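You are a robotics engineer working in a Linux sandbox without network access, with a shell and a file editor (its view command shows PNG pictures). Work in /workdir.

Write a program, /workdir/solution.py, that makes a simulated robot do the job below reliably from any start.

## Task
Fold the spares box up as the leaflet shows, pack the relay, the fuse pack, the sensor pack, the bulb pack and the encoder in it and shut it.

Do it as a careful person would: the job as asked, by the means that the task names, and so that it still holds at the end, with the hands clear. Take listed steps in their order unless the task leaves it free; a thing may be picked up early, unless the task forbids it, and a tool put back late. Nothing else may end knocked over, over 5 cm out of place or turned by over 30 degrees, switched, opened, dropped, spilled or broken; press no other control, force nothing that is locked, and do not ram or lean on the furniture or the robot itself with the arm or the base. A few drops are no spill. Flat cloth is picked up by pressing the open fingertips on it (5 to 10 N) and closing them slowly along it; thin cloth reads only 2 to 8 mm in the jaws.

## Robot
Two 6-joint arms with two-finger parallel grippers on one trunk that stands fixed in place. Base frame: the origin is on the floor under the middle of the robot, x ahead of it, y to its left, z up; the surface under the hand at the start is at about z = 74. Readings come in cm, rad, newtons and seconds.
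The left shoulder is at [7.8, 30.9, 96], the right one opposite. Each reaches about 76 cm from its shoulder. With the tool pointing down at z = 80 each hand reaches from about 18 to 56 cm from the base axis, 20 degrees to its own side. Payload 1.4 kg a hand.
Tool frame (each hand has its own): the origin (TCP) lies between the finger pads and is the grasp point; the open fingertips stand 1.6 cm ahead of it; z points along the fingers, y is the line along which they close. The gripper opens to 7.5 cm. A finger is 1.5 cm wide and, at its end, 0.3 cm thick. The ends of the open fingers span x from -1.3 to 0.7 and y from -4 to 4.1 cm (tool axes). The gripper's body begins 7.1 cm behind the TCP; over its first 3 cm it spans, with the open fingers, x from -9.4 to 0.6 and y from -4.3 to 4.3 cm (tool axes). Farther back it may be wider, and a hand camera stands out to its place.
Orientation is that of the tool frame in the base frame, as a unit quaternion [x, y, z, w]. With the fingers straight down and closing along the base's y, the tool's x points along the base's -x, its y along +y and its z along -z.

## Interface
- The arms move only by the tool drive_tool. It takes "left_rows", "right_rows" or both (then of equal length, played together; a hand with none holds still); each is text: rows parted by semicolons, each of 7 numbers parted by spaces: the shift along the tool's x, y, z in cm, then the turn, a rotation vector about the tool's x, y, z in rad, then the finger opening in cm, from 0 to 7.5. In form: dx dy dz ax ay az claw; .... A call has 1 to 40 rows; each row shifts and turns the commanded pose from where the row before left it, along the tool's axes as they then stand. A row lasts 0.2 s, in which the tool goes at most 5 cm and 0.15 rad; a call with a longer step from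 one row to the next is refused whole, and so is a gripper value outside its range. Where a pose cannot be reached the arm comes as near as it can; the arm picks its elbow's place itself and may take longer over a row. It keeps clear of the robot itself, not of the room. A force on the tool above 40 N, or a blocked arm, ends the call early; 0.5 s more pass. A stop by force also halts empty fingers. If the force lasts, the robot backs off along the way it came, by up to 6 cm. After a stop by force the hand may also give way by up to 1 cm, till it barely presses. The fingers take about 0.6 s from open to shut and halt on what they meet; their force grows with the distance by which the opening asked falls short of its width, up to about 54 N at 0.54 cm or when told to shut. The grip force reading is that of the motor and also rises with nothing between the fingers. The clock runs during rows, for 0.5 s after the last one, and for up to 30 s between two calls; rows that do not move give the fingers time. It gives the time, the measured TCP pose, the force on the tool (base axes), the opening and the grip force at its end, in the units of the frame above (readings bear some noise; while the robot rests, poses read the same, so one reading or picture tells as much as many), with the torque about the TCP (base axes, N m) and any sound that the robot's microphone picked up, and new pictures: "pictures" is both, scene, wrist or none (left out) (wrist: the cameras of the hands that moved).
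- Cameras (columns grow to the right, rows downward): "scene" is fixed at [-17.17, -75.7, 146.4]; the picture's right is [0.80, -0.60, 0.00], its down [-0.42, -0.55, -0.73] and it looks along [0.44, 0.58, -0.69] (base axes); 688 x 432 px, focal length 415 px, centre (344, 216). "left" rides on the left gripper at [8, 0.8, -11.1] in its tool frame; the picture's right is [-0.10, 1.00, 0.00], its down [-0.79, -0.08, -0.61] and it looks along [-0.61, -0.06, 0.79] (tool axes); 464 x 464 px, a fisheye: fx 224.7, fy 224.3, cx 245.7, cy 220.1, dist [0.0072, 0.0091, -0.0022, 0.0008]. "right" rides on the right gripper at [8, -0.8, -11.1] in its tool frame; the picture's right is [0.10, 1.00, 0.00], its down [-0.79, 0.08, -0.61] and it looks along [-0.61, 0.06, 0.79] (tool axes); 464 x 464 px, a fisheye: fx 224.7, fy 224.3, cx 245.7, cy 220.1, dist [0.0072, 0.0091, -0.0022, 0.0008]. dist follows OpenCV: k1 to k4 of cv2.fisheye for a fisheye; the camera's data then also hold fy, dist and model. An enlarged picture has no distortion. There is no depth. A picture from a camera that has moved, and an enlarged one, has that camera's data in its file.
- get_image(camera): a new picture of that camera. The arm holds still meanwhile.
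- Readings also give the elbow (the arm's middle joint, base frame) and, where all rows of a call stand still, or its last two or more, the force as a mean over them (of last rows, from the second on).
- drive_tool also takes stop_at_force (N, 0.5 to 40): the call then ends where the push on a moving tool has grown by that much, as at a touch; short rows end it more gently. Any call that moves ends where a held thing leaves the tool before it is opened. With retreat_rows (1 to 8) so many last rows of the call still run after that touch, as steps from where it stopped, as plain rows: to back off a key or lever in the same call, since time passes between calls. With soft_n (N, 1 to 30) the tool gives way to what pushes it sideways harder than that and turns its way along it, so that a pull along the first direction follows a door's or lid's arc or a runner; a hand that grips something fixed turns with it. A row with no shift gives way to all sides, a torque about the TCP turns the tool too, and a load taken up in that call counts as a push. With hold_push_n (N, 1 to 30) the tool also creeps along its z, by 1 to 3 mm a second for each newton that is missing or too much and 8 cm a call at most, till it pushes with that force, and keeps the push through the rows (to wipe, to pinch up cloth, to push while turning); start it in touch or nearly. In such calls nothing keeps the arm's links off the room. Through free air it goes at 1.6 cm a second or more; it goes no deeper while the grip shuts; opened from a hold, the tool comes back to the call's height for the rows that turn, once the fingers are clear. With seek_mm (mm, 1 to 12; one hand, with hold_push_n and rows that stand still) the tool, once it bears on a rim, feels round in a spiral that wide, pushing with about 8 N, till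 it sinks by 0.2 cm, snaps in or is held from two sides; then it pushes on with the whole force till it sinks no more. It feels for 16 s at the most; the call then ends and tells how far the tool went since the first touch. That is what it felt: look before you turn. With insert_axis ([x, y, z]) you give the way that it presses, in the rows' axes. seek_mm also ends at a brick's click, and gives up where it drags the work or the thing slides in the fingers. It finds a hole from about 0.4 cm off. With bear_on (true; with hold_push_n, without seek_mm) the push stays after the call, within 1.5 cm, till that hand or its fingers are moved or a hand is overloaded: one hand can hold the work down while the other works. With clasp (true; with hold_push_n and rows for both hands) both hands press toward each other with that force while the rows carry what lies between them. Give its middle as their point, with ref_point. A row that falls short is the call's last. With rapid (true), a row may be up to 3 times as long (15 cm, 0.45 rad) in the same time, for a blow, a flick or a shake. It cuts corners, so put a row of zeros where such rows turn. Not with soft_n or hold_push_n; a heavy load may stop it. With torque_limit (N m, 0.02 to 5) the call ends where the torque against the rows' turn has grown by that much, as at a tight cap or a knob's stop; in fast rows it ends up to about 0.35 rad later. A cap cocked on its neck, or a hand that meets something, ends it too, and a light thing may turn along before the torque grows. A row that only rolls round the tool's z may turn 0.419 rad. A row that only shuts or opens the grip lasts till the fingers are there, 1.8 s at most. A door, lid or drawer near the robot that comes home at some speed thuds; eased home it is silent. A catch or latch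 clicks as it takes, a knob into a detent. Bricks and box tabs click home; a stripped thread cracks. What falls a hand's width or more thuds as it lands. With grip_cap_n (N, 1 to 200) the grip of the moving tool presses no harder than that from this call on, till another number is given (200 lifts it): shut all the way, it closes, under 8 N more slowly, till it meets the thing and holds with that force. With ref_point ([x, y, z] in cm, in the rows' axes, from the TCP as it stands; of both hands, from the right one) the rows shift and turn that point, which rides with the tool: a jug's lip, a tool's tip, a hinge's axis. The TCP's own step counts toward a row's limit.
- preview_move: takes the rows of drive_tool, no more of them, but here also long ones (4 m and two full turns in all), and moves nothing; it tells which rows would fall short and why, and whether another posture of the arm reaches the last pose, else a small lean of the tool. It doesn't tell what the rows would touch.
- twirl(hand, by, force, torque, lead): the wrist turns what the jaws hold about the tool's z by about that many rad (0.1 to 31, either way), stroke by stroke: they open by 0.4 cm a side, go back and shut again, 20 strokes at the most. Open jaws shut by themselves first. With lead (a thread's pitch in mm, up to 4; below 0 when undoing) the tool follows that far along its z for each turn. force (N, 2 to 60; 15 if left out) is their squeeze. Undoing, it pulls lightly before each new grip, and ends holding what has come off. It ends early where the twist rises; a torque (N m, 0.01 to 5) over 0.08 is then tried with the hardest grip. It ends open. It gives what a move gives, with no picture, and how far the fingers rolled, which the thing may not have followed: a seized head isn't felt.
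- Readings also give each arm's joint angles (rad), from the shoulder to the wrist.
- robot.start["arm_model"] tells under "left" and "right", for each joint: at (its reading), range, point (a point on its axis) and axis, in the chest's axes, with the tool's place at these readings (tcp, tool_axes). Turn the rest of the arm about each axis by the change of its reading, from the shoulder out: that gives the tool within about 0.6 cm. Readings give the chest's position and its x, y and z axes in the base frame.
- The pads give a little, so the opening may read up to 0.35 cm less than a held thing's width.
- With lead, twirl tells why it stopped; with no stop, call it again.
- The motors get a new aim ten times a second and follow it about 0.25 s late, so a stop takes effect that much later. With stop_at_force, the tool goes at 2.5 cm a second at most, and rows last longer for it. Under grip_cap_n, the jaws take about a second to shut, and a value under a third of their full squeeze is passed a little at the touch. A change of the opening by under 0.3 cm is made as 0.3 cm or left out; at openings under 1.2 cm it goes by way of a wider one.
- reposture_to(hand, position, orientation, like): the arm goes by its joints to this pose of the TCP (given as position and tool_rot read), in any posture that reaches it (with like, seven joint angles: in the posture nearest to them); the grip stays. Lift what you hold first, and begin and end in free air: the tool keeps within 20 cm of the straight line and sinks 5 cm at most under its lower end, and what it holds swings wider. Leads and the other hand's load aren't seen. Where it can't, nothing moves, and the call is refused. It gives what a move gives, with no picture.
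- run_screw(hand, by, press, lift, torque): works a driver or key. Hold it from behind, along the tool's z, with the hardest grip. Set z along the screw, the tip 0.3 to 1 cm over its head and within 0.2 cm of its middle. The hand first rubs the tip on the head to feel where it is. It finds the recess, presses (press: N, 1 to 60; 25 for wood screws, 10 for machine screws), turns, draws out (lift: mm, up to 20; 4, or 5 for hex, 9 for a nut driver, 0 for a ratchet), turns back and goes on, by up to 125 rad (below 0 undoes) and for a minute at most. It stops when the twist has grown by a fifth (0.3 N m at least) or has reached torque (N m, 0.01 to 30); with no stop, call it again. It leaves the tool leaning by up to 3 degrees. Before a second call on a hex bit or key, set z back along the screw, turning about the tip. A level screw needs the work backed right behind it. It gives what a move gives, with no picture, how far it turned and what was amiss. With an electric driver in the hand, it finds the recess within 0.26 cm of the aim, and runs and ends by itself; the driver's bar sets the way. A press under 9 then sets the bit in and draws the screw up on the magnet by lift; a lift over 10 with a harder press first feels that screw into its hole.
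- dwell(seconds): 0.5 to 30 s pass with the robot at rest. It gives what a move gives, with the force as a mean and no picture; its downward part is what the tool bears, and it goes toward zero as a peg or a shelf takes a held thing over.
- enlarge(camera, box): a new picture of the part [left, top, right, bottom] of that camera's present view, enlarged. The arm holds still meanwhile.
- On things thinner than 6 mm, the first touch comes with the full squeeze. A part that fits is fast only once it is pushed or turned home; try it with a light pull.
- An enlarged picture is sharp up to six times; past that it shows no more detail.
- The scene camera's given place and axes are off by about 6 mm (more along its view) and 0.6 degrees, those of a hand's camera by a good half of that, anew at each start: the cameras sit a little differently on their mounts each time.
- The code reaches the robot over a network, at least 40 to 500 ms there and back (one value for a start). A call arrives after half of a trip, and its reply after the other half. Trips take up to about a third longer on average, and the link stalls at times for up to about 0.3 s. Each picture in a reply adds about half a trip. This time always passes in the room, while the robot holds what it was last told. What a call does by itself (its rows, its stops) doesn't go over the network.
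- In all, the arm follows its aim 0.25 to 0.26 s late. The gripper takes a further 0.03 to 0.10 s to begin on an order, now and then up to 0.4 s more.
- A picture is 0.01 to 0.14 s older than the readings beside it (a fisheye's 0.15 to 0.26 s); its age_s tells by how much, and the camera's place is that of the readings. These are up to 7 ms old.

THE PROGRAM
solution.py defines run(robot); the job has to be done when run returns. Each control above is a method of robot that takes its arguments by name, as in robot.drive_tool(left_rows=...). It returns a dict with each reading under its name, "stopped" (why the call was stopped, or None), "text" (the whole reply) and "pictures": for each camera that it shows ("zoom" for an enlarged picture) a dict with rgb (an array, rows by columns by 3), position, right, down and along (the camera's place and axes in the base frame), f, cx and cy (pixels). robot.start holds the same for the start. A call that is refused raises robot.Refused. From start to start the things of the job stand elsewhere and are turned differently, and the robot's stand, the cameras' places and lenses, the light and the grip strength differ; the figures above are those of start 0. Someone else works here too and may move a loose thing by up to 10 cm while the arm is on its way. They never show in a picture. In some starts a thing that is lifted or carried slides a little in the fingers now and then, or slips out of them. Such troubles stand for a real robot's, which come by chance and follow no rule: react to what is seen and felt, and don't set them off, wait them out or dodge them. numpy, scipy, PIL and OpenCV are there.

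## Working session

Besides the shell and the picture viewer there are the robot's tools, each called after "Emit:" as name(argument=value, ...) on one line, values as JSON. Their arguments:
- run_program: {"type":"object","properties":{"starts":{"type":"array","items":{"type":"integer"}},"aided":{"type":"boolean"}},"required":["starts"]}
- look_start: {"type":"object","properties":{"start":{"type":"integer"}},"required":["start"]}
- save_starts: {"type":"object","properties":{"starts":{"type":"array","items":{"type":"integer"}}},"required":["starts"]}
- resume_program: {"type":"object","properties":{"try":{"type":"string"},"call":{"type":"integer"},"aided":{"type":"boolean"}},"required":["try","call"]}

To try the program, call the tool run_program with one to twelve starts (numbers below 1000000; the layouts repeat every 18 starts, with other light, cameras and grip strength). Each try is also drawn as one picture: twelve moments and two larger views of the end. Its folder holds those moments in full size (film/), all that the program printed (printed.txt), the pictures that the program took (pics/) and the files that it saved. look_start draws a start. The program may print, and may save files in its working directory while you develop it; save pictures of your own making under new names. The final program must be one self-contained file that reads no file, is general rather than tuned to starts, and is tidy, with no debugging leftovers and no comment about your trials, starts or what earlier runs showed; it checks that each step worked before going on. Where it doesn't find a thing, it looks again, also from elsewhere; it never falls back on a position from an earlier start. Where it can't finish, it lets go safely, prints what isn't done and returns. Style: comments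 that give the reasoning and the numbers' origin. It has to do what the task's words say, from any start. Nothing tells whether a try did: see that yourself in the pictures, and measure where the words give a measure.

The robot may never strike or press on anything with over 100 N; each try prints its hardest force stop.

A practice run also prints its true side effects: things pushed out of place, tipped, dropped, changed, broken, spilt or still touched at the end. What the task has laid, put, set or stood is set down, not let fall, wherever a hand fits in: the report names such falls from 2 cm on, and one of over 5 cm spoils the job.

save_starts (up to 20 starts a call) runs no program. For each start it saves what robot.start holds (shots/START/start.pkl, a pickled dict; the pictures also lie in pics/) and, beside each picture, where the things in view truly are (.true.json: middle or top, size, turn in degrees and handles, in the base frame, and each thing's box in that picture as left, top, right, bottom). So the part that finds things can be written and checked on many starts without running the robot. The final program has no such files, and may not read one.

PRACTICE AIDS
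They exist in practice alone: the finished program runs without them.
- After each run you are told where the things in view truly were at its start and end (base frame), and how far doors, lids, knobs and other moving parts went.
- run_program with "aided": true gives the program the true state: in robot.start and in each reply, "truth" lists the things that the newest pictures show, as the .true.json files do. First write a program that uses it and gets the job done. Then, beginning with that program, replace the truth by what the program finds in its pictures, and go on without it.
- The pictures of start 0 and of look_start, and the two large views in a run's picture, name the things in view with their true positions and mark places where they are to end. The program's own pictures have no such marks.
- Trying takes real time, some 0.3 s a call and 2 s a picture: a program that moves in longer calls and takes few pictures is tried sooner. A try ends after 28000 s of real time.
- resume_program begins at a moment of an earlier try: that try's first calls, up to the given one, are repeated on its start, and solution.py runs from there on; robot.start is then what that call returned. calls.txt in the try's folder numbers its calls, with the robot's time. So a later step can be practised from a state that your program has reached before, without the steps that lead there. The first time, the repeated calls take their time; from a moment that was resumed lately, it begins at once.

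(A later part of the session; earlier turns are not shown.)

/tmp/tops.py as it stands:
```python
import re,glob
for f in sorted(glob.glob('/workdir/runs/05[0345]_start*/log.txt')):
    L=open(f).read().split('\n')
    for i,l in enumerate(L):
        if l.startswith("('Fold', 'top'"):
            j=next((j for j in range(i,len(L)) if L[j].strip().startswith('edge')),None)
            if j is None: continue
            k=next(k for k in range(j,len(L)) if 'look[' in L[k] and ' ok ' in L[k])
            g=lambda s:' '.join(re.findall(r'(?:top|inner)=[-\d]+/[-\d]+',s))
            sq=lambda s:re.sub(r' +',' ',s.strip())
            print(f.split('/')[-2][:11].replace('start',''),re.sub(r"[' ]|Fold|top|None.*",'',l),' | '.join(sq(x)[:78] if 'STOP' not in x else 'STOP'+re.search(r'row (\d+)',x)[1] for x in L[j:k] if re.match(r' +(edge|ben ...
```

```bash
cd /workdir; sed -i 's/05\[0345\]/05[03457]/' /tmp/tops.py; python3 /tmp/tops.py | cut -c1-260
```

```text
050_1 (,,1,49,right,1,-15) edge 6.90: in [-0.56 0.62 -0.14] out [ 5.41 0.59 -0.37] t -2.2 op 5.97 g5 F | STOP15 | bent: in [-0.27 0.58 -0.2 ] out [2.92 0.53 3.46] t 48.7 op 4.85 g0 F [-1 8  -> [ 0.7   1.72 -0.04] top=9/11 inner=9/4
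050_1 (,,1,49,right,1,-15) edge 6.90: in [-1.85 0.65 -0.3 ] out [ 4.74 0.67 -0.44] t -1.1 op 6.60 g9 F | STOP15 | bent: in [-0.81 0.2 -0.26] out [2.22 0.24 3.01] t 47.3 op 4.46 g0 F [-3 6 2 -> [ 0.88  1.97 -0.02] top=14/19 inner=14/6
050_12 (,,1,49,right,1,-15) edge 6.90: in [-1.11 0.81 -0.14] out [ 5.68 0.82 -0.36] t -1.8 op 6.80 g7 F | STOP16 | bent: in [-0.71 0.41 0.01] out [2.69 0.38 3.75] t 47.7 op 5.05 g0 F [-2 3 2 -> [-0.16  1.3  -0.  ] top=12/17 inner=9/1
050_12 (,,1,49,right,1,-15) edge 6.90: in [-2.02 0.74 -0.14] out [ 4.78 0.75 -0.32] t -1.5 op 6.80 g9 F | bent: in [-1.24 0.41 0.16] out [2.44 0.4 3.51] t 42.2 op 4.98 g7 F [ 2 0 26 -> [0.01 1.11 0.06] top=21/28 inner=15/3
050_13 (,,-1,49,right,1,-15) edge 6.90: in [-1.13 0.57 -0.2 ] out [ 5.71 0.56 -0.42] t -1.8 op 6.85 g9 F | bent: in [-1.03 0.24 -0.06] out [2.58 0.16 3.85] t 47.1 op 5.33 g4 F [ 0 3  -> [-0.2   0.5   0.06] top=14/5 inner=20/26
050_14 (,,0,42,right,1,0) edge 6.90: in [-1.06 0.36 -0.61] out [ 5.55 0.36 -0.87] t -2.3 op 6.61 g12  | bent: in [-0.98 0.45 -0.62] out [3.5 0.46 2.84] t 37.7 op 5.66 g8 F [-3 3 2 -> [-0.03 -0.25  0.02] top=16/16 inner=7/3
050_14 (,,0,49,right,1,-15) edge 6.90: in [-1.84 0.92 -0.58] out [ 4.62 0.92 -0.67] t -0.8 op 6.46 g14  | bent: in [-1.29 0.87 -0.46] out [2.3 0.83 2.81] t 42.3 op 4.86 g8 F [-2 6 2 -> [ 0.    0.83 -0.04] top=22/28 inner=15/5
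050_15 (,,1,42,left,1,-15) edge 6.90: in [-0.96 0.72 -0.11] out [ 5.71 0.73 -0.27] t -1.4 op 6.67 g13  | bent: in [-1. 0.57 0.14] out [3.36 0.53 3.67] t 38.8 op 5.61 g7 F [ 0 2 28] -> [ 0.03 -0.34  0.02] top=7/10 inner=13/10
050_15 (,,1,42,left,1,-15) edge 6.90: in [-1.8 0.82 -0.17] out [ 5.1 0.81 -0.32] t -1.2 op 6.90 g12 F  | bent: in [-1.61 0.63 0.13] out [2.14 0.57 3.32] t 40.2 op 4.92 g7 F [-6 4 2 -> [-0.01 -0.23  0.  ] top=20/13 inner=32/38
050_16 (,,1,49,right,1,-15) edge 6.90: in [-0.67 0.94 -0.26] out [ 5.83 0.99 -0.45] t -1.6 op 6.50 g8 F | STOP15 | bent: in [-0.28 0.5 0.09] out [3.05 0.43 3.74] t 47.4 op 4.93 g0 F [-3 2 29 -> [-0.01  1.14  0.  ] top=10/14 inner=6/0
050_16 (,,1,49,right,1,-15) edge 6.90: in [-1.78 0.7 -0.22] out [ 5.04 0.73 -0.35] t -1.0 op 6.82 g8 F  | STOP15 | bent: in [-0.49 0.5 0.11] out [2.58 0.46 3.51] t 47.7 op 4.58 g0 F [-4 3 25 -> [-0.22  1.82 -0.01] top=16/23 inner=12/1
050_17 (,,1,49,left,1,-15) edge 6.90: in [-0.68 0.86 -0.64] out [ 6.02 0.9 -0.78] t -1.1 op 6.70 g10 F | STOP16 | bent: in [-0.33 0.64 -0.43] out [2.95 0.51 3.49] t 49.8 op 5.11 g0 F [ 3 4  -> [-0.45  1.65  0.07] top=13/16 inner=6/0
050_17 (,,1,49,left,1,-15) edge 6.90: in [-1.38 0.82 -0.64] out [ 5.17 0.79 -0.58] t 0.5 op 6.55 g10 F | STOP15 | bent: in [-0.71 0.56 -0.5 ] out [2.18 0.43 2.81] t 48.5 op 4.40 g0 F [ 0 8  -> [-0.41  1.99  0.01] top=21/22 inner=13/11
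050_23 (,,1,49,left,1,-15) edge 6.90: in [-1.09 0.94 -0.35] out [ 5.77 0.9 -0.52] t -1.5 op 6.86 g10 F | STOP16 | bent: in [-0.69 0.68 -0.26] out [2.73 0.56 3.45] t 47.0 op 5.05 g0 F [ 2 5  -> [-0.43  0.61  0.07] top=12/15 inner=6/1
050_23 (,,1,49,left,1,-15) edge 6.90: in [-1.66 1. -0.51] out [ 4.94 0.95 -0.58] t -0.8 op 6.60 g13 F  | STOP15 | bent: in [-0.76 0.58 -0.3 ] out [2.32 0.5 3.1 ] t 47.6 op 4.59 g0 F [ 1 7 2 -> [ 0.11  1.36 -0.01] top=18/23 inner=10/2
050_27 (,,0,49,right,1,-15) edge 6.90: in [-0.78 0.72 -0.34] out [ 5.71 0.73 -0.52] t -1.5 op 6.49 g12  | STOP15 | STOP1 | bent: in [ 0.02 0.82 -0.17] out [3.34 0.75 3.61] t 48.5 op 5.03 g0 F [-4 5  -> [ 0.2  -0.02 -0.  ] top=7/13 inner=7/1
050_27 (,,0,49,right,1,-15) edge 6.90: in [-1.64 0.81 -0.38] out [ 5.05 0.89 -0.52] t -1.0 op 6.70 g13  | STOP15 | STOP1 | bent: in [-0.82 0.74 -0.27] out [2.37 0.69 3.3 ] t 48.1 op 4.79 g0 F [ 1 2  -> [0.15 1.3  0.01] top=16/26 inner=14/2
050_3 (,,1,49,left,1,-15) edge 6.90: in [-1.09 1.1 -0.41] out [ 5.79 1.06 -0.61] t -1.8 op 6.89 g12 F | bent: in [-0.92 0.49 0.06] out [2.66 0.39 4.11] t 48.3 op 5.41 g12 F [ 1 0  -> [-0.44  0.35  0.02] top=15/24 inner=20/4
050_6 (,,1,42,left,1,-15) edge 6.90: in [-0.41 0.68 -0.49] out [ 5.89 0.67 -0.65] t -1.4 op 6.30 g9 F | bent: in [-0.15 0.3 -0.03] out [3.65 0.21 3.34] t 41.3 op 5.08 g4 F [-5 6 2 -> [-0.14 -0.47  0.06] top=10/15 inner=9/3
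050_6 (,,1,42,left,1,-15) edge 6.90: in [-1.41 0.87 -0.34] out [ 5.06 0.87 -0.45] t -1.0 op 6.47 g12  | bent: in [-0.67 0.54 -0.07] out [2.91 0.48 3.1 ] t 41.4 op 4.79 g6 F [-1 4  -> [-0.02 -0.04  0.04] top=20/26 inner=14/6
053_0 (,,-1,49,right,1,-15) edge 6.90: in [-1.16 0.52 0.07] out [ 5.44 0.5 -0.15] t -2.0 op 6.60 g13 F  | bent: in [-1.11 1.35 -0.25] out [2.47 1.28 3.38] t 45.2 op 5.10 g0 F [-3 1  -> [0.16 0.51 0.05] top=12/10 inner=4/-0
053_0 (,,-1,49,right,1,-15) edge 6.90: in [-2.09 0.25 0.13] out [ 4.73 0.27 -0.02] t -1.2 op 6.82 g8 F  | STOP15 | bent: in [-0.96 0.77 -0.07] out [2.33 0.73 3.39] t 46.3 op 4.77 g0 F [ 1 6  -> [0.53 1.78 0.03] top=15/19 inner=10/1
053_10 (,,1,49,left,1,-15) edge 6.90: in [-0.88 1.13 -0.62] out [ 5.57 1.08 -0.84] t -2.0 op 6.45 g12  | STOP15 | bent: in [-0.35 0.35 -0.47] out [2.93 0.25 3.15] t 47.6 op 4.89 g0 F [ 0 8  -> [-0.25  1.33  0.07] top=10/12 inner=3/-1
053_10 (,,1,49,left,1,-15) edge 6.90: in [-1.53 1.27 -0.74] out [ 4.81 1.28 -0.84] t -0.9 op 6.35 g13  | STOP14 | bent: in [-0.68 0.35 -0.54] out [2.47 0.24 2.9 ] t 47.2 op 4.67 g0 F [ 4 -1 -> [-0.05  1.51 -0.01] top=15/19 inner=7/-0
053_10 (,,1,49,left,1,-15) edge 6.90: in [-1.86 1.23 -0.73] out [ 4.65 1.22 -0.84] t -1.0 op 6.51 g14  | bent: in [-0.75 0.67 -0.43] out [2.58 0.56 2.79] t 43.6 op 4.64 g12 F [ 0 7 -> [-0.03  0.08  0.05] top=22/27 inner=11/4
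053_11 (,,1,49,right,1,-15) edge 6.90: in [-1.38 0.54 -0.29] out [ 5.39 0.53 -0.54] t -2.1 op 6.78 g8 F | bent: in [-1.09 0.52 -0.36] out [2.49 0.46 3.58] t 47.5 op 5.32 g6 F [-2 0  -> [ 0.84  1.04 -0.03] top=15/21 inner=13/3
053_13 (,,1,49,right,1,-15) edge 6.90: in [-1.09 0.66 -0.25] out [ 5.64 0.71 -0.48] t -1.8 op 6.73 g7 F | STOP16 | bent: in [-0.81 0.19 -0.17] out [2.59 0.24 3.64] t 48.5 op 5.11 g0 F [-1 4  -> [0.6  1.53 0.05] top=13/16 inner=9/4
053_13 (,,0,49,right,1,0) edge 6.90: in [-1.97 0.23 -0.33] out [ 5.02 0.22 -0.49] t -1.3 op 6.99 g13  | STOP13 -> [-2.33  2.06 -0.02] top=11/18 inner=15/6
053_14 (,,0,49,right,1,-15) edge 6.90: in [-1. 0.79 -0.44] out [ 5.6 0.86 -0.65] t -1.7 op 6.61 g14 F [ | bent: in [-0.57 0.51 -0.19] out [3.05 0.5 3.59] t 46.2 op 5.24 g4 F [-1 3 2 -> [0.01 0.44 0.  ] top=17/20 inner=10/2
053_15 (,,0,49,left,1,-30) edge 6.90: in [-0.92 0.63 0.03] out [ 5.94 0.66 -0.11] t -1.1 op 6.86 g8 F  | STOP16 | bent: in [-0.68 0.53 0.12] out [2.6 0.55 3.96] t 49.6 op 5.05 g0 F [ 1 1 26 -> [1.04 1.2  0.03] top=24/17 inner=25/29
053_2 (,,-1,49,right,1,-15) edge 6.90: in [-1.25 0.17 0.07] out [ 4.96 0.2 -0.47] t -4.9 op 6.24 g16 F  | bent: in [-1.36 -0.15 0.05] out [ 1.95 -0.18 3.56] t 46.6 op 4.82 g0 F [-4  -> [-1.93  0.6  -0.05] top=9/9 inner=5/-1
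053_2 (,,0,49,right,1,-15) edge 6.90: in [-1.68 0.61 0.07] out [ 4.95 0.66 -0.08] t -1.2 op 6.63 g15 F | bent: in [-1.18 0.23 0.18] out [2.27 0.27 4.08] t 48.6 op 5.21 g11 F [-4 -1 -> [0.43 1.01 0.01] top=21/26 inner=16/4
053_23 (,,1,49,left,1,-15) edge 6.90: in [-0.72 0.5 -0.32] out [ 5.88 0.47 -0.5 ] t -1.6 op 6.60 g8 F  | STOP15 | bent: in [-0.07 0.71 -0.24] out [3.52 0.56 3.45] t 45.4 op 5.15 g0 F [-1 8  -> [-0.02 -0.08 -0.02] top=8/12 inner=6/0
053_23 (,,1,49,left,1,-15) edge 6.90: in [-1.46 0.82 -0.43] out [ 4.88 0.82 -0.57] t -1.3 op 6.34 g15  | STOP14 | bent: in [-0.63 0.75 -0.31] out [2.43 0.63 3.01] t 47.0 op 4.52 g0 F [ 1 3  -> [-0.19  1.31  0.05] top=16/20 inner=8/1
053_7 (,,0,42,left,1,-15) edge 6.90: in [-0.79 1.21 -0.55] out [ 6.02 1.18 -0.7 ] t -1.3 op 6.81 g14  | bent: in [-0.92 0.77 -0.1 ] out [3.24 0.64 3.57] t 41.1 op 5.55 g5 F [ 1 -1 -> [-0.07 -0.42  0.07] top=14/18 inner=8/2
053_7 (,,0,42,left,1,-15) edge 6.90: in [-1.64 1.12 -0.37] out [ 5.09 1.08 -0.49] t -1.1 op 6.73 g14  | bent: in [-1.17 0.6 -0.12] out [2.44 0.52 3. ] t 40.6 op 4.77 g7 F [-1 5 25 -> [-0.08  0.4   0.09] top=23/29 inner=13/4
053_8 (,,1,42,left,1,-15) edge 6.90: in [-0.99 1.01 -0.78] out [ 5.83 1.05 -0.97] t -1.5 op 6.82 g11  | bent: in [-0.9 0.71 -0.44] out [3.27 0.63 3.16] t 40.6 op 5.52 g6 F [-3 5 2 -> [ 0.12 -0.26  0.05] top=15/18 inner=7/2
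053_8 (,,1,42,left,1,-15) edge 6.90: in [-1.62 0.88 -0.82] out [ 4.92 0.89 -0.96] t -1.1 op 6.54 g11  | bent: in [-1.18 0.58 -0.53] out [2.63 0.53 2.64] t 39.7 op 4.96 g7 F [ 0 1  -> [ 0.07  0.69 -0.  ] top=20/22 inner=10/6
053_9 (,,1,42,left,1,-15) edge 6.90: in [-0.77 0.68 -0.44] out [ 5.99 0.68 -0.59] t -1.3 op 6.77 g10  | STOP14 | bent: in [-0.6 0.38 -0.2 ] out [3.33 0.27 3.4 ] t 42.3 op 5.33 g0 F [-1 6 2 -> [-0.02 -0.24  0.08] top=8/13 inner=5/-0
053_9 (,,1,42,left,1,-15) edge 6.90: in [-1.39 0.26 -0.28] out [ 5.09 0.19 -0.2 ] t 0.5 op 6.48 g13 F | STOP13 | bent: in [-0.7 0.27 -0.18] out [2.86 0.12 3.16] t 42.7 op 4.88 g0 F [ 3 1 2 -> [0.03 0.27 0.03] top=10/15 inner=7/0
053_9 (,,1,42,left,1,-15) edge 6.90: in [-1.48 0.92 -0.44] out [ 5.13 0.9 -0.51] t -0.6 op 6.61 g13 F | bent: in [-0.87 0.68 -0.27] out [2.89 0.61 3.06] t 41.3 op 5.02 g5 F [-2 5  -> [-0.04 -0.04 -0.02] top=20/27 inner=13/3
054_19 (,,1,49,right,1,-15) edge 6.90: in [-0.77 0.7 -0.19] out [ 5.63 0.69 -0.42] t -2.1 op 6.41 g9 F  | STOP15 | bent: in [-0.37 0.69 -0.41] out [3. 0.69 3.19] t 47.0 op 4.93 g0 F [ 1 7 23 -> [ 0.94  1.39 -0.03] top=12/15 inner=7/0
054_19 (,,1,49,right,1,0) edge 6.90: in [-1.88 0.1 -0.28] out [ 4.91 0.11 -0.41] t -1.0 op 6.79 g13 F | STOP15 | bent: in [-0.81 -0.02 -0.31] out [2.41 0.08 3.02] t 46.0 op 4.64 g0 F [-3 7 -> [0.09 0.36 0.02] top=15/24 inner=13/2
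054_21 (,,0,49,left,1,-15) edge 6.90: in [-0.84 1.38 -0.51] out [ 5.68 1.35 -0.69] t -1.6 op 6.53 g10  | STOP15 | bent: in [-0.49 0.18 -0.04] out [2.93 0.11 3.71] t 47.4 op 5.07 g0 F [ 3 3  -> [-0.33  0.8   0.06] top=10/15 inner=8/0
054_21 (,,0,49,left,1,-15) edge 6.90: in [-1.59 1.2 -0.26] out [ 4.9 1.19 -0.33] t -0.6 op 6.49 g13 F  | STOP15 | bent: in [-0.8 0.22 -0.1 ] out [2.17 0.16 3.3 ] t 48.7 op 4.52 g0 F [ 2 5 2 -> [-0.16  1.86  0.06] top=15/20 inner=14/5
054_22 (,,1,49,left,1,-15) edge 6.90: in [-1.23 1.01 -0.52] out [ 5.31 0.98 -0.79] t -2.4 op 6.55 g12  | STOP15 | bent: in [-0.83 0.27 -0.49] out [2.56 0.13 3.09] t 46.2 op 4.93 g0 F [ 5 -2 -> [-0.01  1.12  0.17] top=8/14 inner=8/-0
054_22 (,,1,49,left,1,-15) edge 6.90: in [-1.85 1.43 -0.69] out [ 4.72 1.4 -0.81] t -1.1 op 6.57 g12 F | bent: in [-0.76 0.79 -0.48] out [2.45 0.67 3.05] t 47.3 op 4.77 g5 F [ 3 -1 -> [ 0.04  0.09 -0.01] top=16/26 inner=19/5
054_24 (,,0,49,right,1,-15) edge 6.90: in [-0.88 0.86 -0.43] out [ 5.79 0.92 -0.64] t -1.7 op 6.68 g12  | STOP16 | bent: in [-0.65 0.47 -0.2 ] out [2.6 0.47 3.66] t 49.9 op 5.04 g0 F [-2 3 2 -> [0.41 1.11 0.1 ] top=18/12 inner=25/28
054_25 (,,0,49,right,1,-15) edge 6.90: in [-1.05 0.68 -0.42] out [ 5.56 0.74 -0.7 ] t -2.3 op 6.62 g9 F | bent: in [-1.08 1.09 -0.53] out [2.61 1.06 3.2 ] t 45.2 op 5.25 g3 F [-2 2  -> [ 0.02  0.63 -0.05] top=13/19 inner=10/2
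054_28 (,,1,42,left,1,-15) edge 6.90: in [-0.59 0.88 -0.77] out [ 5.84 0.88 -0.94] t -1.6 op 6.44 g11  | bent: in [-0.41 0.45 -0.46] out [3.59 0.34 2.91] t 39.9 op 5.23 g4 F [ 3 0  -> [ 0.02 -0.57  0.02] top=10/16 inner=7/-1
054_28 (,,1,42,left,1,-15) edge 6.90: in [-1.44 1.3 -0.76] out [ 4.92 1.25 -0.87] t -1.1 op 6.36 g12 F | STOP12 | STOP1 | bent: in [-0.6 0.57 -0.5 ] out [3.13 0.41 2.58] t 39.2 op 4.84 g0 F [-1 3 2 -> [ 0.03 -0.25  0.08] top=14/20 inner=6/-1
054_28 (,,1,42,left,1,-15) edge 6.90: in [-1.69 1.35 -0.84] out [ 4.86 1.29 -0.98] t -1.3 op 6.55 g9 F | STOP13 | bent: in [-0.75 0.63 -0.62] out [2.76 0.46 2.47] t 40.9 op 4.68 g0 F [ 2 2  -> [ 0.19  0.08 -0.06] top=16/24 inner=10/-0
054_30 (,,1,42,left,1,-15) edge 6.90: in [-0.76 0.84 -0.47] out [ 5.74 0.85 -0.63] t -1.4 op 6.50 g12  | bent: in [-0.56 0.38 -0.13] out [3.45 0.33 3.23] t 39.8 op 5.23 g4 F [ 3 -1 -> [-0.12 -0.33  0.14] top=10/15 inner=7/1
054_30 (,,1,42,left,1,-15) edge 6.90: in [-1.61 0.95 -0.53] out [ 4.97 0.89 -0.66] t -1.2 op 6.58 g12  | bent: in [-1.11 0.47 -0.28] out [2.68 0.37 2.94] t 40.0 op 4.97 g6 F [ 3 -2 -> [ 0.08  0.22 -0.  ] top=18/26 inner=12/3
054_34 (,,0,49,right,1,-15) edge 6.90: in [-0.9 0.78 -0.4 ] out [ 5.9 0.82 -0.61] t -1.7 op 6.81 g11 F  | bent: in [-0.92 0.32 -0.01] out [2.79 0.26 4.12] t 48.0 op 5.55 g10 F [-2 - -> [-0.1   0.36  0.02] top=18/23 inner=12/4
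054_35 (,,1,49,left,1,-15) edge 6.90: in [-0.61 0.52 -0.65] out [ 5.65 0.56 -0.8 ] t -1.3 op 6.26 g13  | bent: in [-0.17 0.19 -0.44] out [3.06 0.14 3.24] t 48.6 op 4.90 g3 F [ 1 6  -> [-0.62  1.84 -0.02] top=18/19 inner=8/2
054_41 (,,1,42,left,1,-15) edge 6.90: in [-0.84 0.25 -0.26] out [ 5.83 0.22 -0.41] t -1.3 op 6.67 g12  | bent: in [-0.74 -0.16 -0.1 ] out [ 3.52 -0.18 3.31] t 38.6 op 5.46 g4 F [-1 -> [-0.1  -0.35  0.07] top=13/16 inner=7/2
054_41 (,,1,42,left,1,-15) edge 6.90: in [-1.57 0.83 -0.44] out [ 5.05 0.81 -0.55] t -1.0 op 6.62 g15  | STOP13 | STOP1 | bent: in [-0.74 0.4 -0.19] out [2.89 0.34 2.95] t 40.7 op 4.80 g0 F [-1 2 2 -> [ 0.21 -0.18 -0.05] top=18/22 inner=11/4
054_45 (,,-1,49,right,1,-15) edge 6.90: in [-0.98 0.96 -0.51] out [ 5.82 1. -0.71] t -1.6 op 6.80 g11 F  | bent: in [-1.06 0.72 -0.38] out [2.69 0.64 3.73] t 47.4 op 5.56 g14 F [-3 - -> [ 0.15  0.17 -0.01] top=18/23 inner=11/3
055_24 (,,0,49,right,1,-15) edge 6.90: in [-0.9 0.75 -0.25] out [ 5.77 0.82 -0.46] t -1.7 op 6.67 g11 F | STOP16 | bent: in [-0.59 0.61 -0.27] out [2.63 0.62 3.53] t 49.7 op 4.99 g0 F [ 2 3  -> [0.49 1.2  0.05] top=22/18 inner=26/28
057_20 (,,-1,42,left,1,-30) edge 6.90: in [-0.79 0.07 0.07] out [ 6.06 0.11 -0.21] t -2.2 op 6.86 g10 F | bent: in [-1.5 0.12 0.46] out [2.76 0.1 3.88] t 38.6 op 5.47 g0 F [-8 6 20] -> [-0.16 -0.25  0.06] top=1/1 inner=2/1
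057_20 (,,-1,42,left,1,-30) edge 6.90: in [-1.01 0.29 0.02] out [ 6.06 0.29 -0.29] t -2.6 op 7.08 g7 F  | bent: in [-1.64 0.18 0.47] out [2.75 0.13 3.85] t 37.3 op 5.54 g0 F [-6 4 1 -> [-0.13 -0.05  0.01] top=2/1 inner=2/1
057_20 (,,1,49,right,1,-15) edge 6.90: in [-1.77 0.53 0.06] out [ 5. 0.59 -0.55] t -5.0 op 6.79 g15 F [ | STOP16 | bent: in [-0.89 0.34 -0.04] out [2.49 0.38 3.66] t 47.6 op 5.01 g0 F [-2 1  -> [1.02 1.49 0.02] top=16/19 inner=7/-0
057_20 (,,1,49,right,1,-15) edge 6.90: in [-1.98 0.51 0.05] out [ 4.69 0.53 -0.07] t -1.0 op 6.67 g12 F | STOP14 | bent: in [-0.69 0.36 0. ] out [2.66 0.37 3.12] t 43.0 op 4.57 g0 F [-3 4 25 -> [0.35 0.65 0.03] top=18/25 inner=10/0
057_26 (,,1,42,left,1,-15) edge 6.90: in [-0.42 0.82 -0.83] out [ 6.22 0.85 -0.94] t -0.9 op 6.64 g14  | STOP13 | bent: in [ 0.1 0.59 -0.25] out [4.03 0.42 3.34] t 42.0 op 5.33 g0 F [-3 7 2 -> [-0.44  0.22  0.1 ] top=8/12 inner=6/0
057_26 (,,1,42,left,1,-15) edge 6.90: in [-1.1 0.83 -0.4 ] out [ 5.36 0.77 -0.2 ] t 1.7 op 6.47 g14 F  | bent: in [-0.48 0.66 -0.2 ] out [3.09 0.55 3.2 ] t 43.3 op 4.93 g3 F [-3 12 -> [-0.02  0.49 -0.03] top=14/21 inner=10/2
057_29 (,,1,49,right,1,-15) edge 6.90: in [-1.1 0.62 -0.22] out [ 5.58 0.58 -0.44] t -2.0 op 6.68 g9 F  | bent: in [-0.77 0.45 -0.29] out [2.73 0.36 3.66] t 48.3 op 5.27 g6 F [ 2 2  -> [0.69 0.89 0.03] top=16/21 inner=12/4
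057_31 (,,1,49,right,1,-15) edge 6.90: in [-0.97 0.51 -0.1 ] out [ 5.71 0.53 -0.31] t -1.7 op 6.68 g10  | bent: in [-0.52 0.24 0.02] out [2.87 0.21 3.97] t 49.3 op 5.21 g2 F [-2 3 2 -> [0.1  0.9  0.02] top=17/22 inner=10/2
057_32 (,,1,49,right,1,-15) edge 6.90: in [-0.65 0.81 -0.32] out [ 5.52 0.81 -0.54] t -2.1 op 6.17 g11  | STOP15 | STOP1 | bent: in [-0.53 0.71 -0.35] out [2.64 0.69 3.22] t 48.4 op 4.77 g0 F [-2 5  -> [ 0.12  1.29 -0.07] top=22/8 inner=18/30
057_36 (,,1,42,right,1,0) edge 6.90: in [-0.98 -0.05 0.03] out [ 5.74 0. -0.21] t -2.0 op 6.73 g13 F  | bent: in [-1.42 0.05 -0.02] out [2.78 0.45 3.28] t 38.1 op 5.36 g0 F [-14 4 -> [-1.14  0.27  0.04] top=7/8 inner=3/0
057_36 (,,1,49,right,1,0) edge 6.90: in [-1.53 -0.16 -0. ] out [ 5.13 -0.1 -0.12] t -1.1 op 6.66 g14  | bent: in [-1.63 -0.48 0.32] out [1.65 0.1 3.61] t 45.1 op 4.68 g0 F [-12 1  -> [-1.73  1.04 -0.02] top=9/12 inner=8/1
057_36 (,,1,49,right,1,0) edge 6.90: in [-1.85 0.17 -0.05] out [ 5.03 0.22 -0.22] t -1.5 op 6.88 g13  | bent: in [-1.46 0.48 0.47] out [1.98 0.62 3.7 ] t 43.3 op 4.72 g0 F [-12 4  -> [-0.49  0.23  0.04] top=21/30 inner=18/4
057_40 (,,1,49,right,1,-15) edge 6.90: in [-0.95 0.59 -0.03] out [ 5.72 0.58 -0.26] t -2.0 op 6.67 g12  | STOP16 | bent: in [-0.39 0.46 0.08] out [2.86 0.37 3.98] t 50.0 op 5.07 g0 F [-1 8 2 -> [ 0.31  1.86 -0.04] top=11/16 inner=9/0
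057_40 (,,1,49,right,1,0) edge 6.90: in [-1.65 -0.07 0.15] out [ 4.9 -0.06 0.12] t -0.3 op 6.55 g15 F | bent: in [-1.65 0.04 0.24] out [1.84 0.43 3.28] t 41.1 op 4.64 g0 F [-12 5  -> [-1.46  1.15  0.07] top=16/22 inner=13/1
057_42 (,,1,42,left,1,-15) edge 6.90: in [-0.25 0.91 -0.74] out [ 6. 0.85 -0.87] t -1.3 op 6.25 g12 F  | bent: in [-0.09 0.42 -0.28] out [3.7 0.34 3.14] t 41.9 op 5.10 g4 F [-2 8 2 -> [-0.12 -0.57  0.09] top=12/16 inner=8/2
057_42 (,,1,42,left,1,-15) edge 6.90: in [-1.33 0.96 -0.41] out [ 4.98 0.92 -0.42] t -0.2 op 6.31 g13  | STOP13 | bent: in [-0.68 0.66 -0.38] out [2.69 0.58 2.74] t 42.6 op 4.60 g0 F [ 0 8  -> [-0.05  0.67 -0.02] top=15/19 inner=10/3
057_48 (,,0,49,right,1,-15) edge 6.90: in [-1.23 0.88 -0.02] out [ 5.54 0.91 -0.25] t -1.9 op 6.78 g9 F | STOP16 | bent: in [-0.73 0.63 -0. ] out [2.73 0.63 3.89] t 48.4 op 5.21 g3 F [ 0 4 2 -> [0.55 1.37 0.  ] top=15/22 inner=13/1
057_51 (,,0,49,right,1,-15) edge 6.90: in [-1.04 0.89 -0.13] out [ 5.75 0.9 -0.31] t -1.5 op 6.79 g8 F  | STOP16 | bent: in [-0.65 1.27 -0.34] out [2.74 1.14 3.55] t 48.6 op 5.16 g0 F [-1 4  -> [1.24 1.55 0.05] top=14/15 inner=9/4
057_51 (,,0,49,right,1,-15) edge 6.90: in [-1.72 1.02 -0.21] out [ 5. 1.12 -0.25] t -0.1 op 6.72 g17 F  | bent: in [-1.4 1.17 -0.17] out [2.37 1.13 3.2 ] t 41.8 op 5.06 g9 F [ 3 3 2 -> [0.09 0.32 0.02] top=24/30 inner=17/8
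057_59 (,,1,42,left,1,-15) edge 6.90: in [-0.7 0.77 -0.44] out [ 5.93 0.75 -0.56] t -1.1 op 6.63 g13 F | bent: in [-0.57 0.29 -0.12] out [3.57 0.23 3.34] t 39.7 op 5.40 g5 F [-2 6  -> [ 0.03 -0.42  0.05] top=12/16 inner=7/2
057_59 (,,1,42,left,1,-15) edge 6.90: in [-1.31 0.98 -0.5 ] out [ 5.23 0.98 -0.59] t -0.8 op 6.54 g14  | bent: in [-0.7 0.52 -0.1 ] out [2.97 0.48 3.07] t 40.7 op 4.85 g6 F [ 2 -2  -> [-0.08 -0.03 -0.01] top=19/26 inner=13/4
057_59 (,,1,42,left,1,-15) edge 6.90: in [-2.23 -0.17 0.05] out [ 4.3 -0.15 -0.18] t -2.0 op 6.54 g11  | STOP20 | bent: in [-1.09 0.25 0.04] out [1.56 0.24 3.27] t 50.7 op 4.18 g0 F [-6 -7  -> [-0.17 -0.99 -0.02] top=90/83 inner=90/96
057_63 (,,1,49,right,1,-15) edge 6.90: in [-1.03 0.75 -0.3 ] out [ 5.73 0.77 -0.48] t -1.5 op 6.76 g10  | bent: in [-0.78 0.63 -0.26] out [2.79 0.58 3.66] t 47.6 op 5.30 g21 F [-2 2 -> [0.16 0.57 0.02] top=17/21 inner=10/3
```

```bash
cd /workdir; sed -n 1,111p src/c_box.py
```

```text
# ---------------------------------------------------------------------------------------------------- the box
# The blank, measured on pictures of it, in the box's own frame: x toward its right side, y toward the lid, z up from
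# the middle of the card. Each panel: parent, a point on its crease, the crease's axis, and its outline when flat.
CARD = 0.3


def _mirrored(half):
    return half + [(-x, y) for x, y in half[::-1]]


PANELS = {
    "base": (None, (0, 0), X, _mirrored([(9.65, -8.16), (9.65, 8.16)])),
    "front": ("base", (0, -8.16), -X, _mirrored([(9.8, -12.95), (9.8, -8.16)])),
    "top": ("front", (0, -12.95), -X, _mirrored([(9.4, -13.63), (9.4, -12.95)])),
    "inner": ("top", (0, -13.63), -X, _mirrored([(9.1, -18.3), (9.4, -13.63)])),
    "back": ("base", (0, 8.16), X, _mirrored([(9.65, 8.16), (9.65, 13.0)])),
    "lid": ("back", (0, 13.0), X, _mirrored([(9.25, 13.0), (9.25, 28.32)])),
    "flap": ("lid", (0, 28.32), X, _mirrored([(8.7, 28.32), (7.55, 32.3)])),
}
for _n, _s in (("right", 1), ("left", -1)):
    for _name, _parent, _point, _axis, _outline in (
            ("side", "base", (9.65, 0), -_s * Y, [(9.65, -7.82), (14.48, -7.82), (14.48, 7.82), (9.65, 7.82)]),
            ("front ear", _n + " side", (0, -7.82), -X,
             [(10, -13.75), (13.3, -13.75), (14.27, -11.75), (14.27, -7.82), (10, -7.82)]),
            ("back ear", _n + " side", (0, 7.82), X, [(10, 7.82), (14.27, 7.82), (14.27, 11.4), (13.3, 13.35), (10, 13.35)]),
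            ("wing", "lid", (9.17, 0), -_s * Y,
             [(9.17, 13.65), (10, 13.85), (11.2, 14.8), (12.4, 16.4), (13.2, 18), (13.2, 26.15), (9.17, 27.7)]),
            ("tab", "inner", (0, -18.3), -X, [(3.8, -18.6), (6.85, -18.6), (7.05, -18.3), (3.6, -18.3)])):
        PANELS[_n + " " + _name] = (_parent, (_s * _point[0], _point[1]), _axis, [(_s * x, y) for x, y in _outline][::_s])
NAMES = list(PANELS)
PARENT = [NAMES.index(p[0] or "base") for p in PANELS.values()]
PIVOT = np.array([(*p[1], 0) for p in PANELS.values()], float)
AXIS = np.array([p[2] for p in PANELS.values()])
OUTLINE = [np.array(p[3], np.float32) for p in PANELS.values()]
CARRIES = np.eye(len(NAMES), dtype=bool)            # [a, b]: panel b swings with the crease of panel a
for _k in range(len(NAMES) - 1, 0, -1):
    CARRIES[PARENT[_k]] |= CARRIES[_k]


def _inside(k, points):
    """How deep flat points lie inside the (convex) outline of panel k."""
    a = OUTLINE[k]
    along = unit(np.roll(a, -1, 0) - a)
    inward = np.c_[-along[:, 1], along[:, 0]]
    return (points[..., :2] @ inward.T - (a * inward).sum(1)).min(-1)


def _samples():
    """Points 0.6 cm apart round each panel (panel, place, outward normal, is it a cut edge), and some on its face."""
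    rim, face = [], []
    for k, corners in enumerate(OUTLINE):
        for a, b in zip(corners, np.roll(corners, -1, 0)):
            count, normal = max(1, int(norm(b - a) / .6)), unit([b[1] - a[1], a[0] - b[0]])
            for p in a + (np.arange(count)[:, None] + .5) / count * (b - a):
                joined = any(_inside(j, p + .05 * normal) > 0 for j in range(len(NAMES)) if k == PARENT[j] or j == PARENT[k])
                rim.append((k, *p, 0, *normal, 0, not joined))
        grid = np.stack(np.meshgrid(np.arange(-14.4, 15, 1.6), np.arange(-18, 33, 1.6)), -1).reshape(-1, 2)
        face += [(k, *p, 0) for p in np.vstack([grid[_inside(k, grid) > 0], corners])]
    rim, face = np.array(rim), np.array(face)
    return rim[:, 0].astype(int), rim[:, 1:4], rim[:, 4:7], rim[:, 7] > 0, face[:, 0].astype(int), face[:, 1:]


RIM_PANEL, RIM, RIM_NORMAL, RIM_CUT, FACE_PANEL, FACE = _samples()


class Box:
    """Where the box's base lies, and the angle of each crease (0 flat, 90 as in the finished box)."""

    def __init__(self, base, angles=None):
        self.base, self.angles = base, np.zeros(len(NAMES)) if angles is None else np.array(angles, float)

    def __getitem__(self, names):
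        """The angle of a crease, or the sum for several that are parted by commas."""
        return sum(self.angles[NAMES.index(name)] for name in names.split(","))

    def bent(self, angles):
        return Box(self.base, [angles.get(n, a) for n, a in zip(NAMES, self.angles)])

    def moved(self, dx, dy, deg):
        return Box(pose(p=(dx, dy, 0)) @ about(self.base[:3, 3], Z, deg) @ self.base, self.angles)

    def panels(self):
        """For each panel, the pose that takes its flat outline to where it is now."""
        T = about(PIVOT, AXIS, self.angles)
        T[0] = self.base
        for k in range(1, len(NAMES)):
            T[k] = T[PARENT[k]] @ T[k]
        return T

    def point(self, name, flat):
        return apply(self.panels()[NAMES.index(name)], flat)

    def cloud(self, without=()):
        keep = ~np.isin(FACE_PANEL, [NAMES.index(n) for n in without])
        return apply(self.panels()[FACE_PANEL[keep]], FACE[keep])

    def flat(self):
        """The same box with its base exactly level on the table."""
        return Box(pose(turn(Z, heading(self.base)), [*self.base[:2, 3], TABLE + CARD / 2]), self.angles)

    def hit(self, eye, rays, margin=0.0):
        """[panel, ray]: the distance at which the ray from `eye` meets the panel; infinite if it misses."""
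        far = np.full((len(NAMES), len(rays)), np.inf)
        for k, T in enumerate(self.panels()):
            o, d = apply(inv(T), eye), rays @ T[:3, :3]
            t = -o[2] / np.where(abs(d[:, 2]) < 1e-6, 1e-6, d[:, 2])
            met = (t > 0) & (_inside(k, o + t[:, None] * d) > -margin)
            far[k, met] = t[met]
        return far
```

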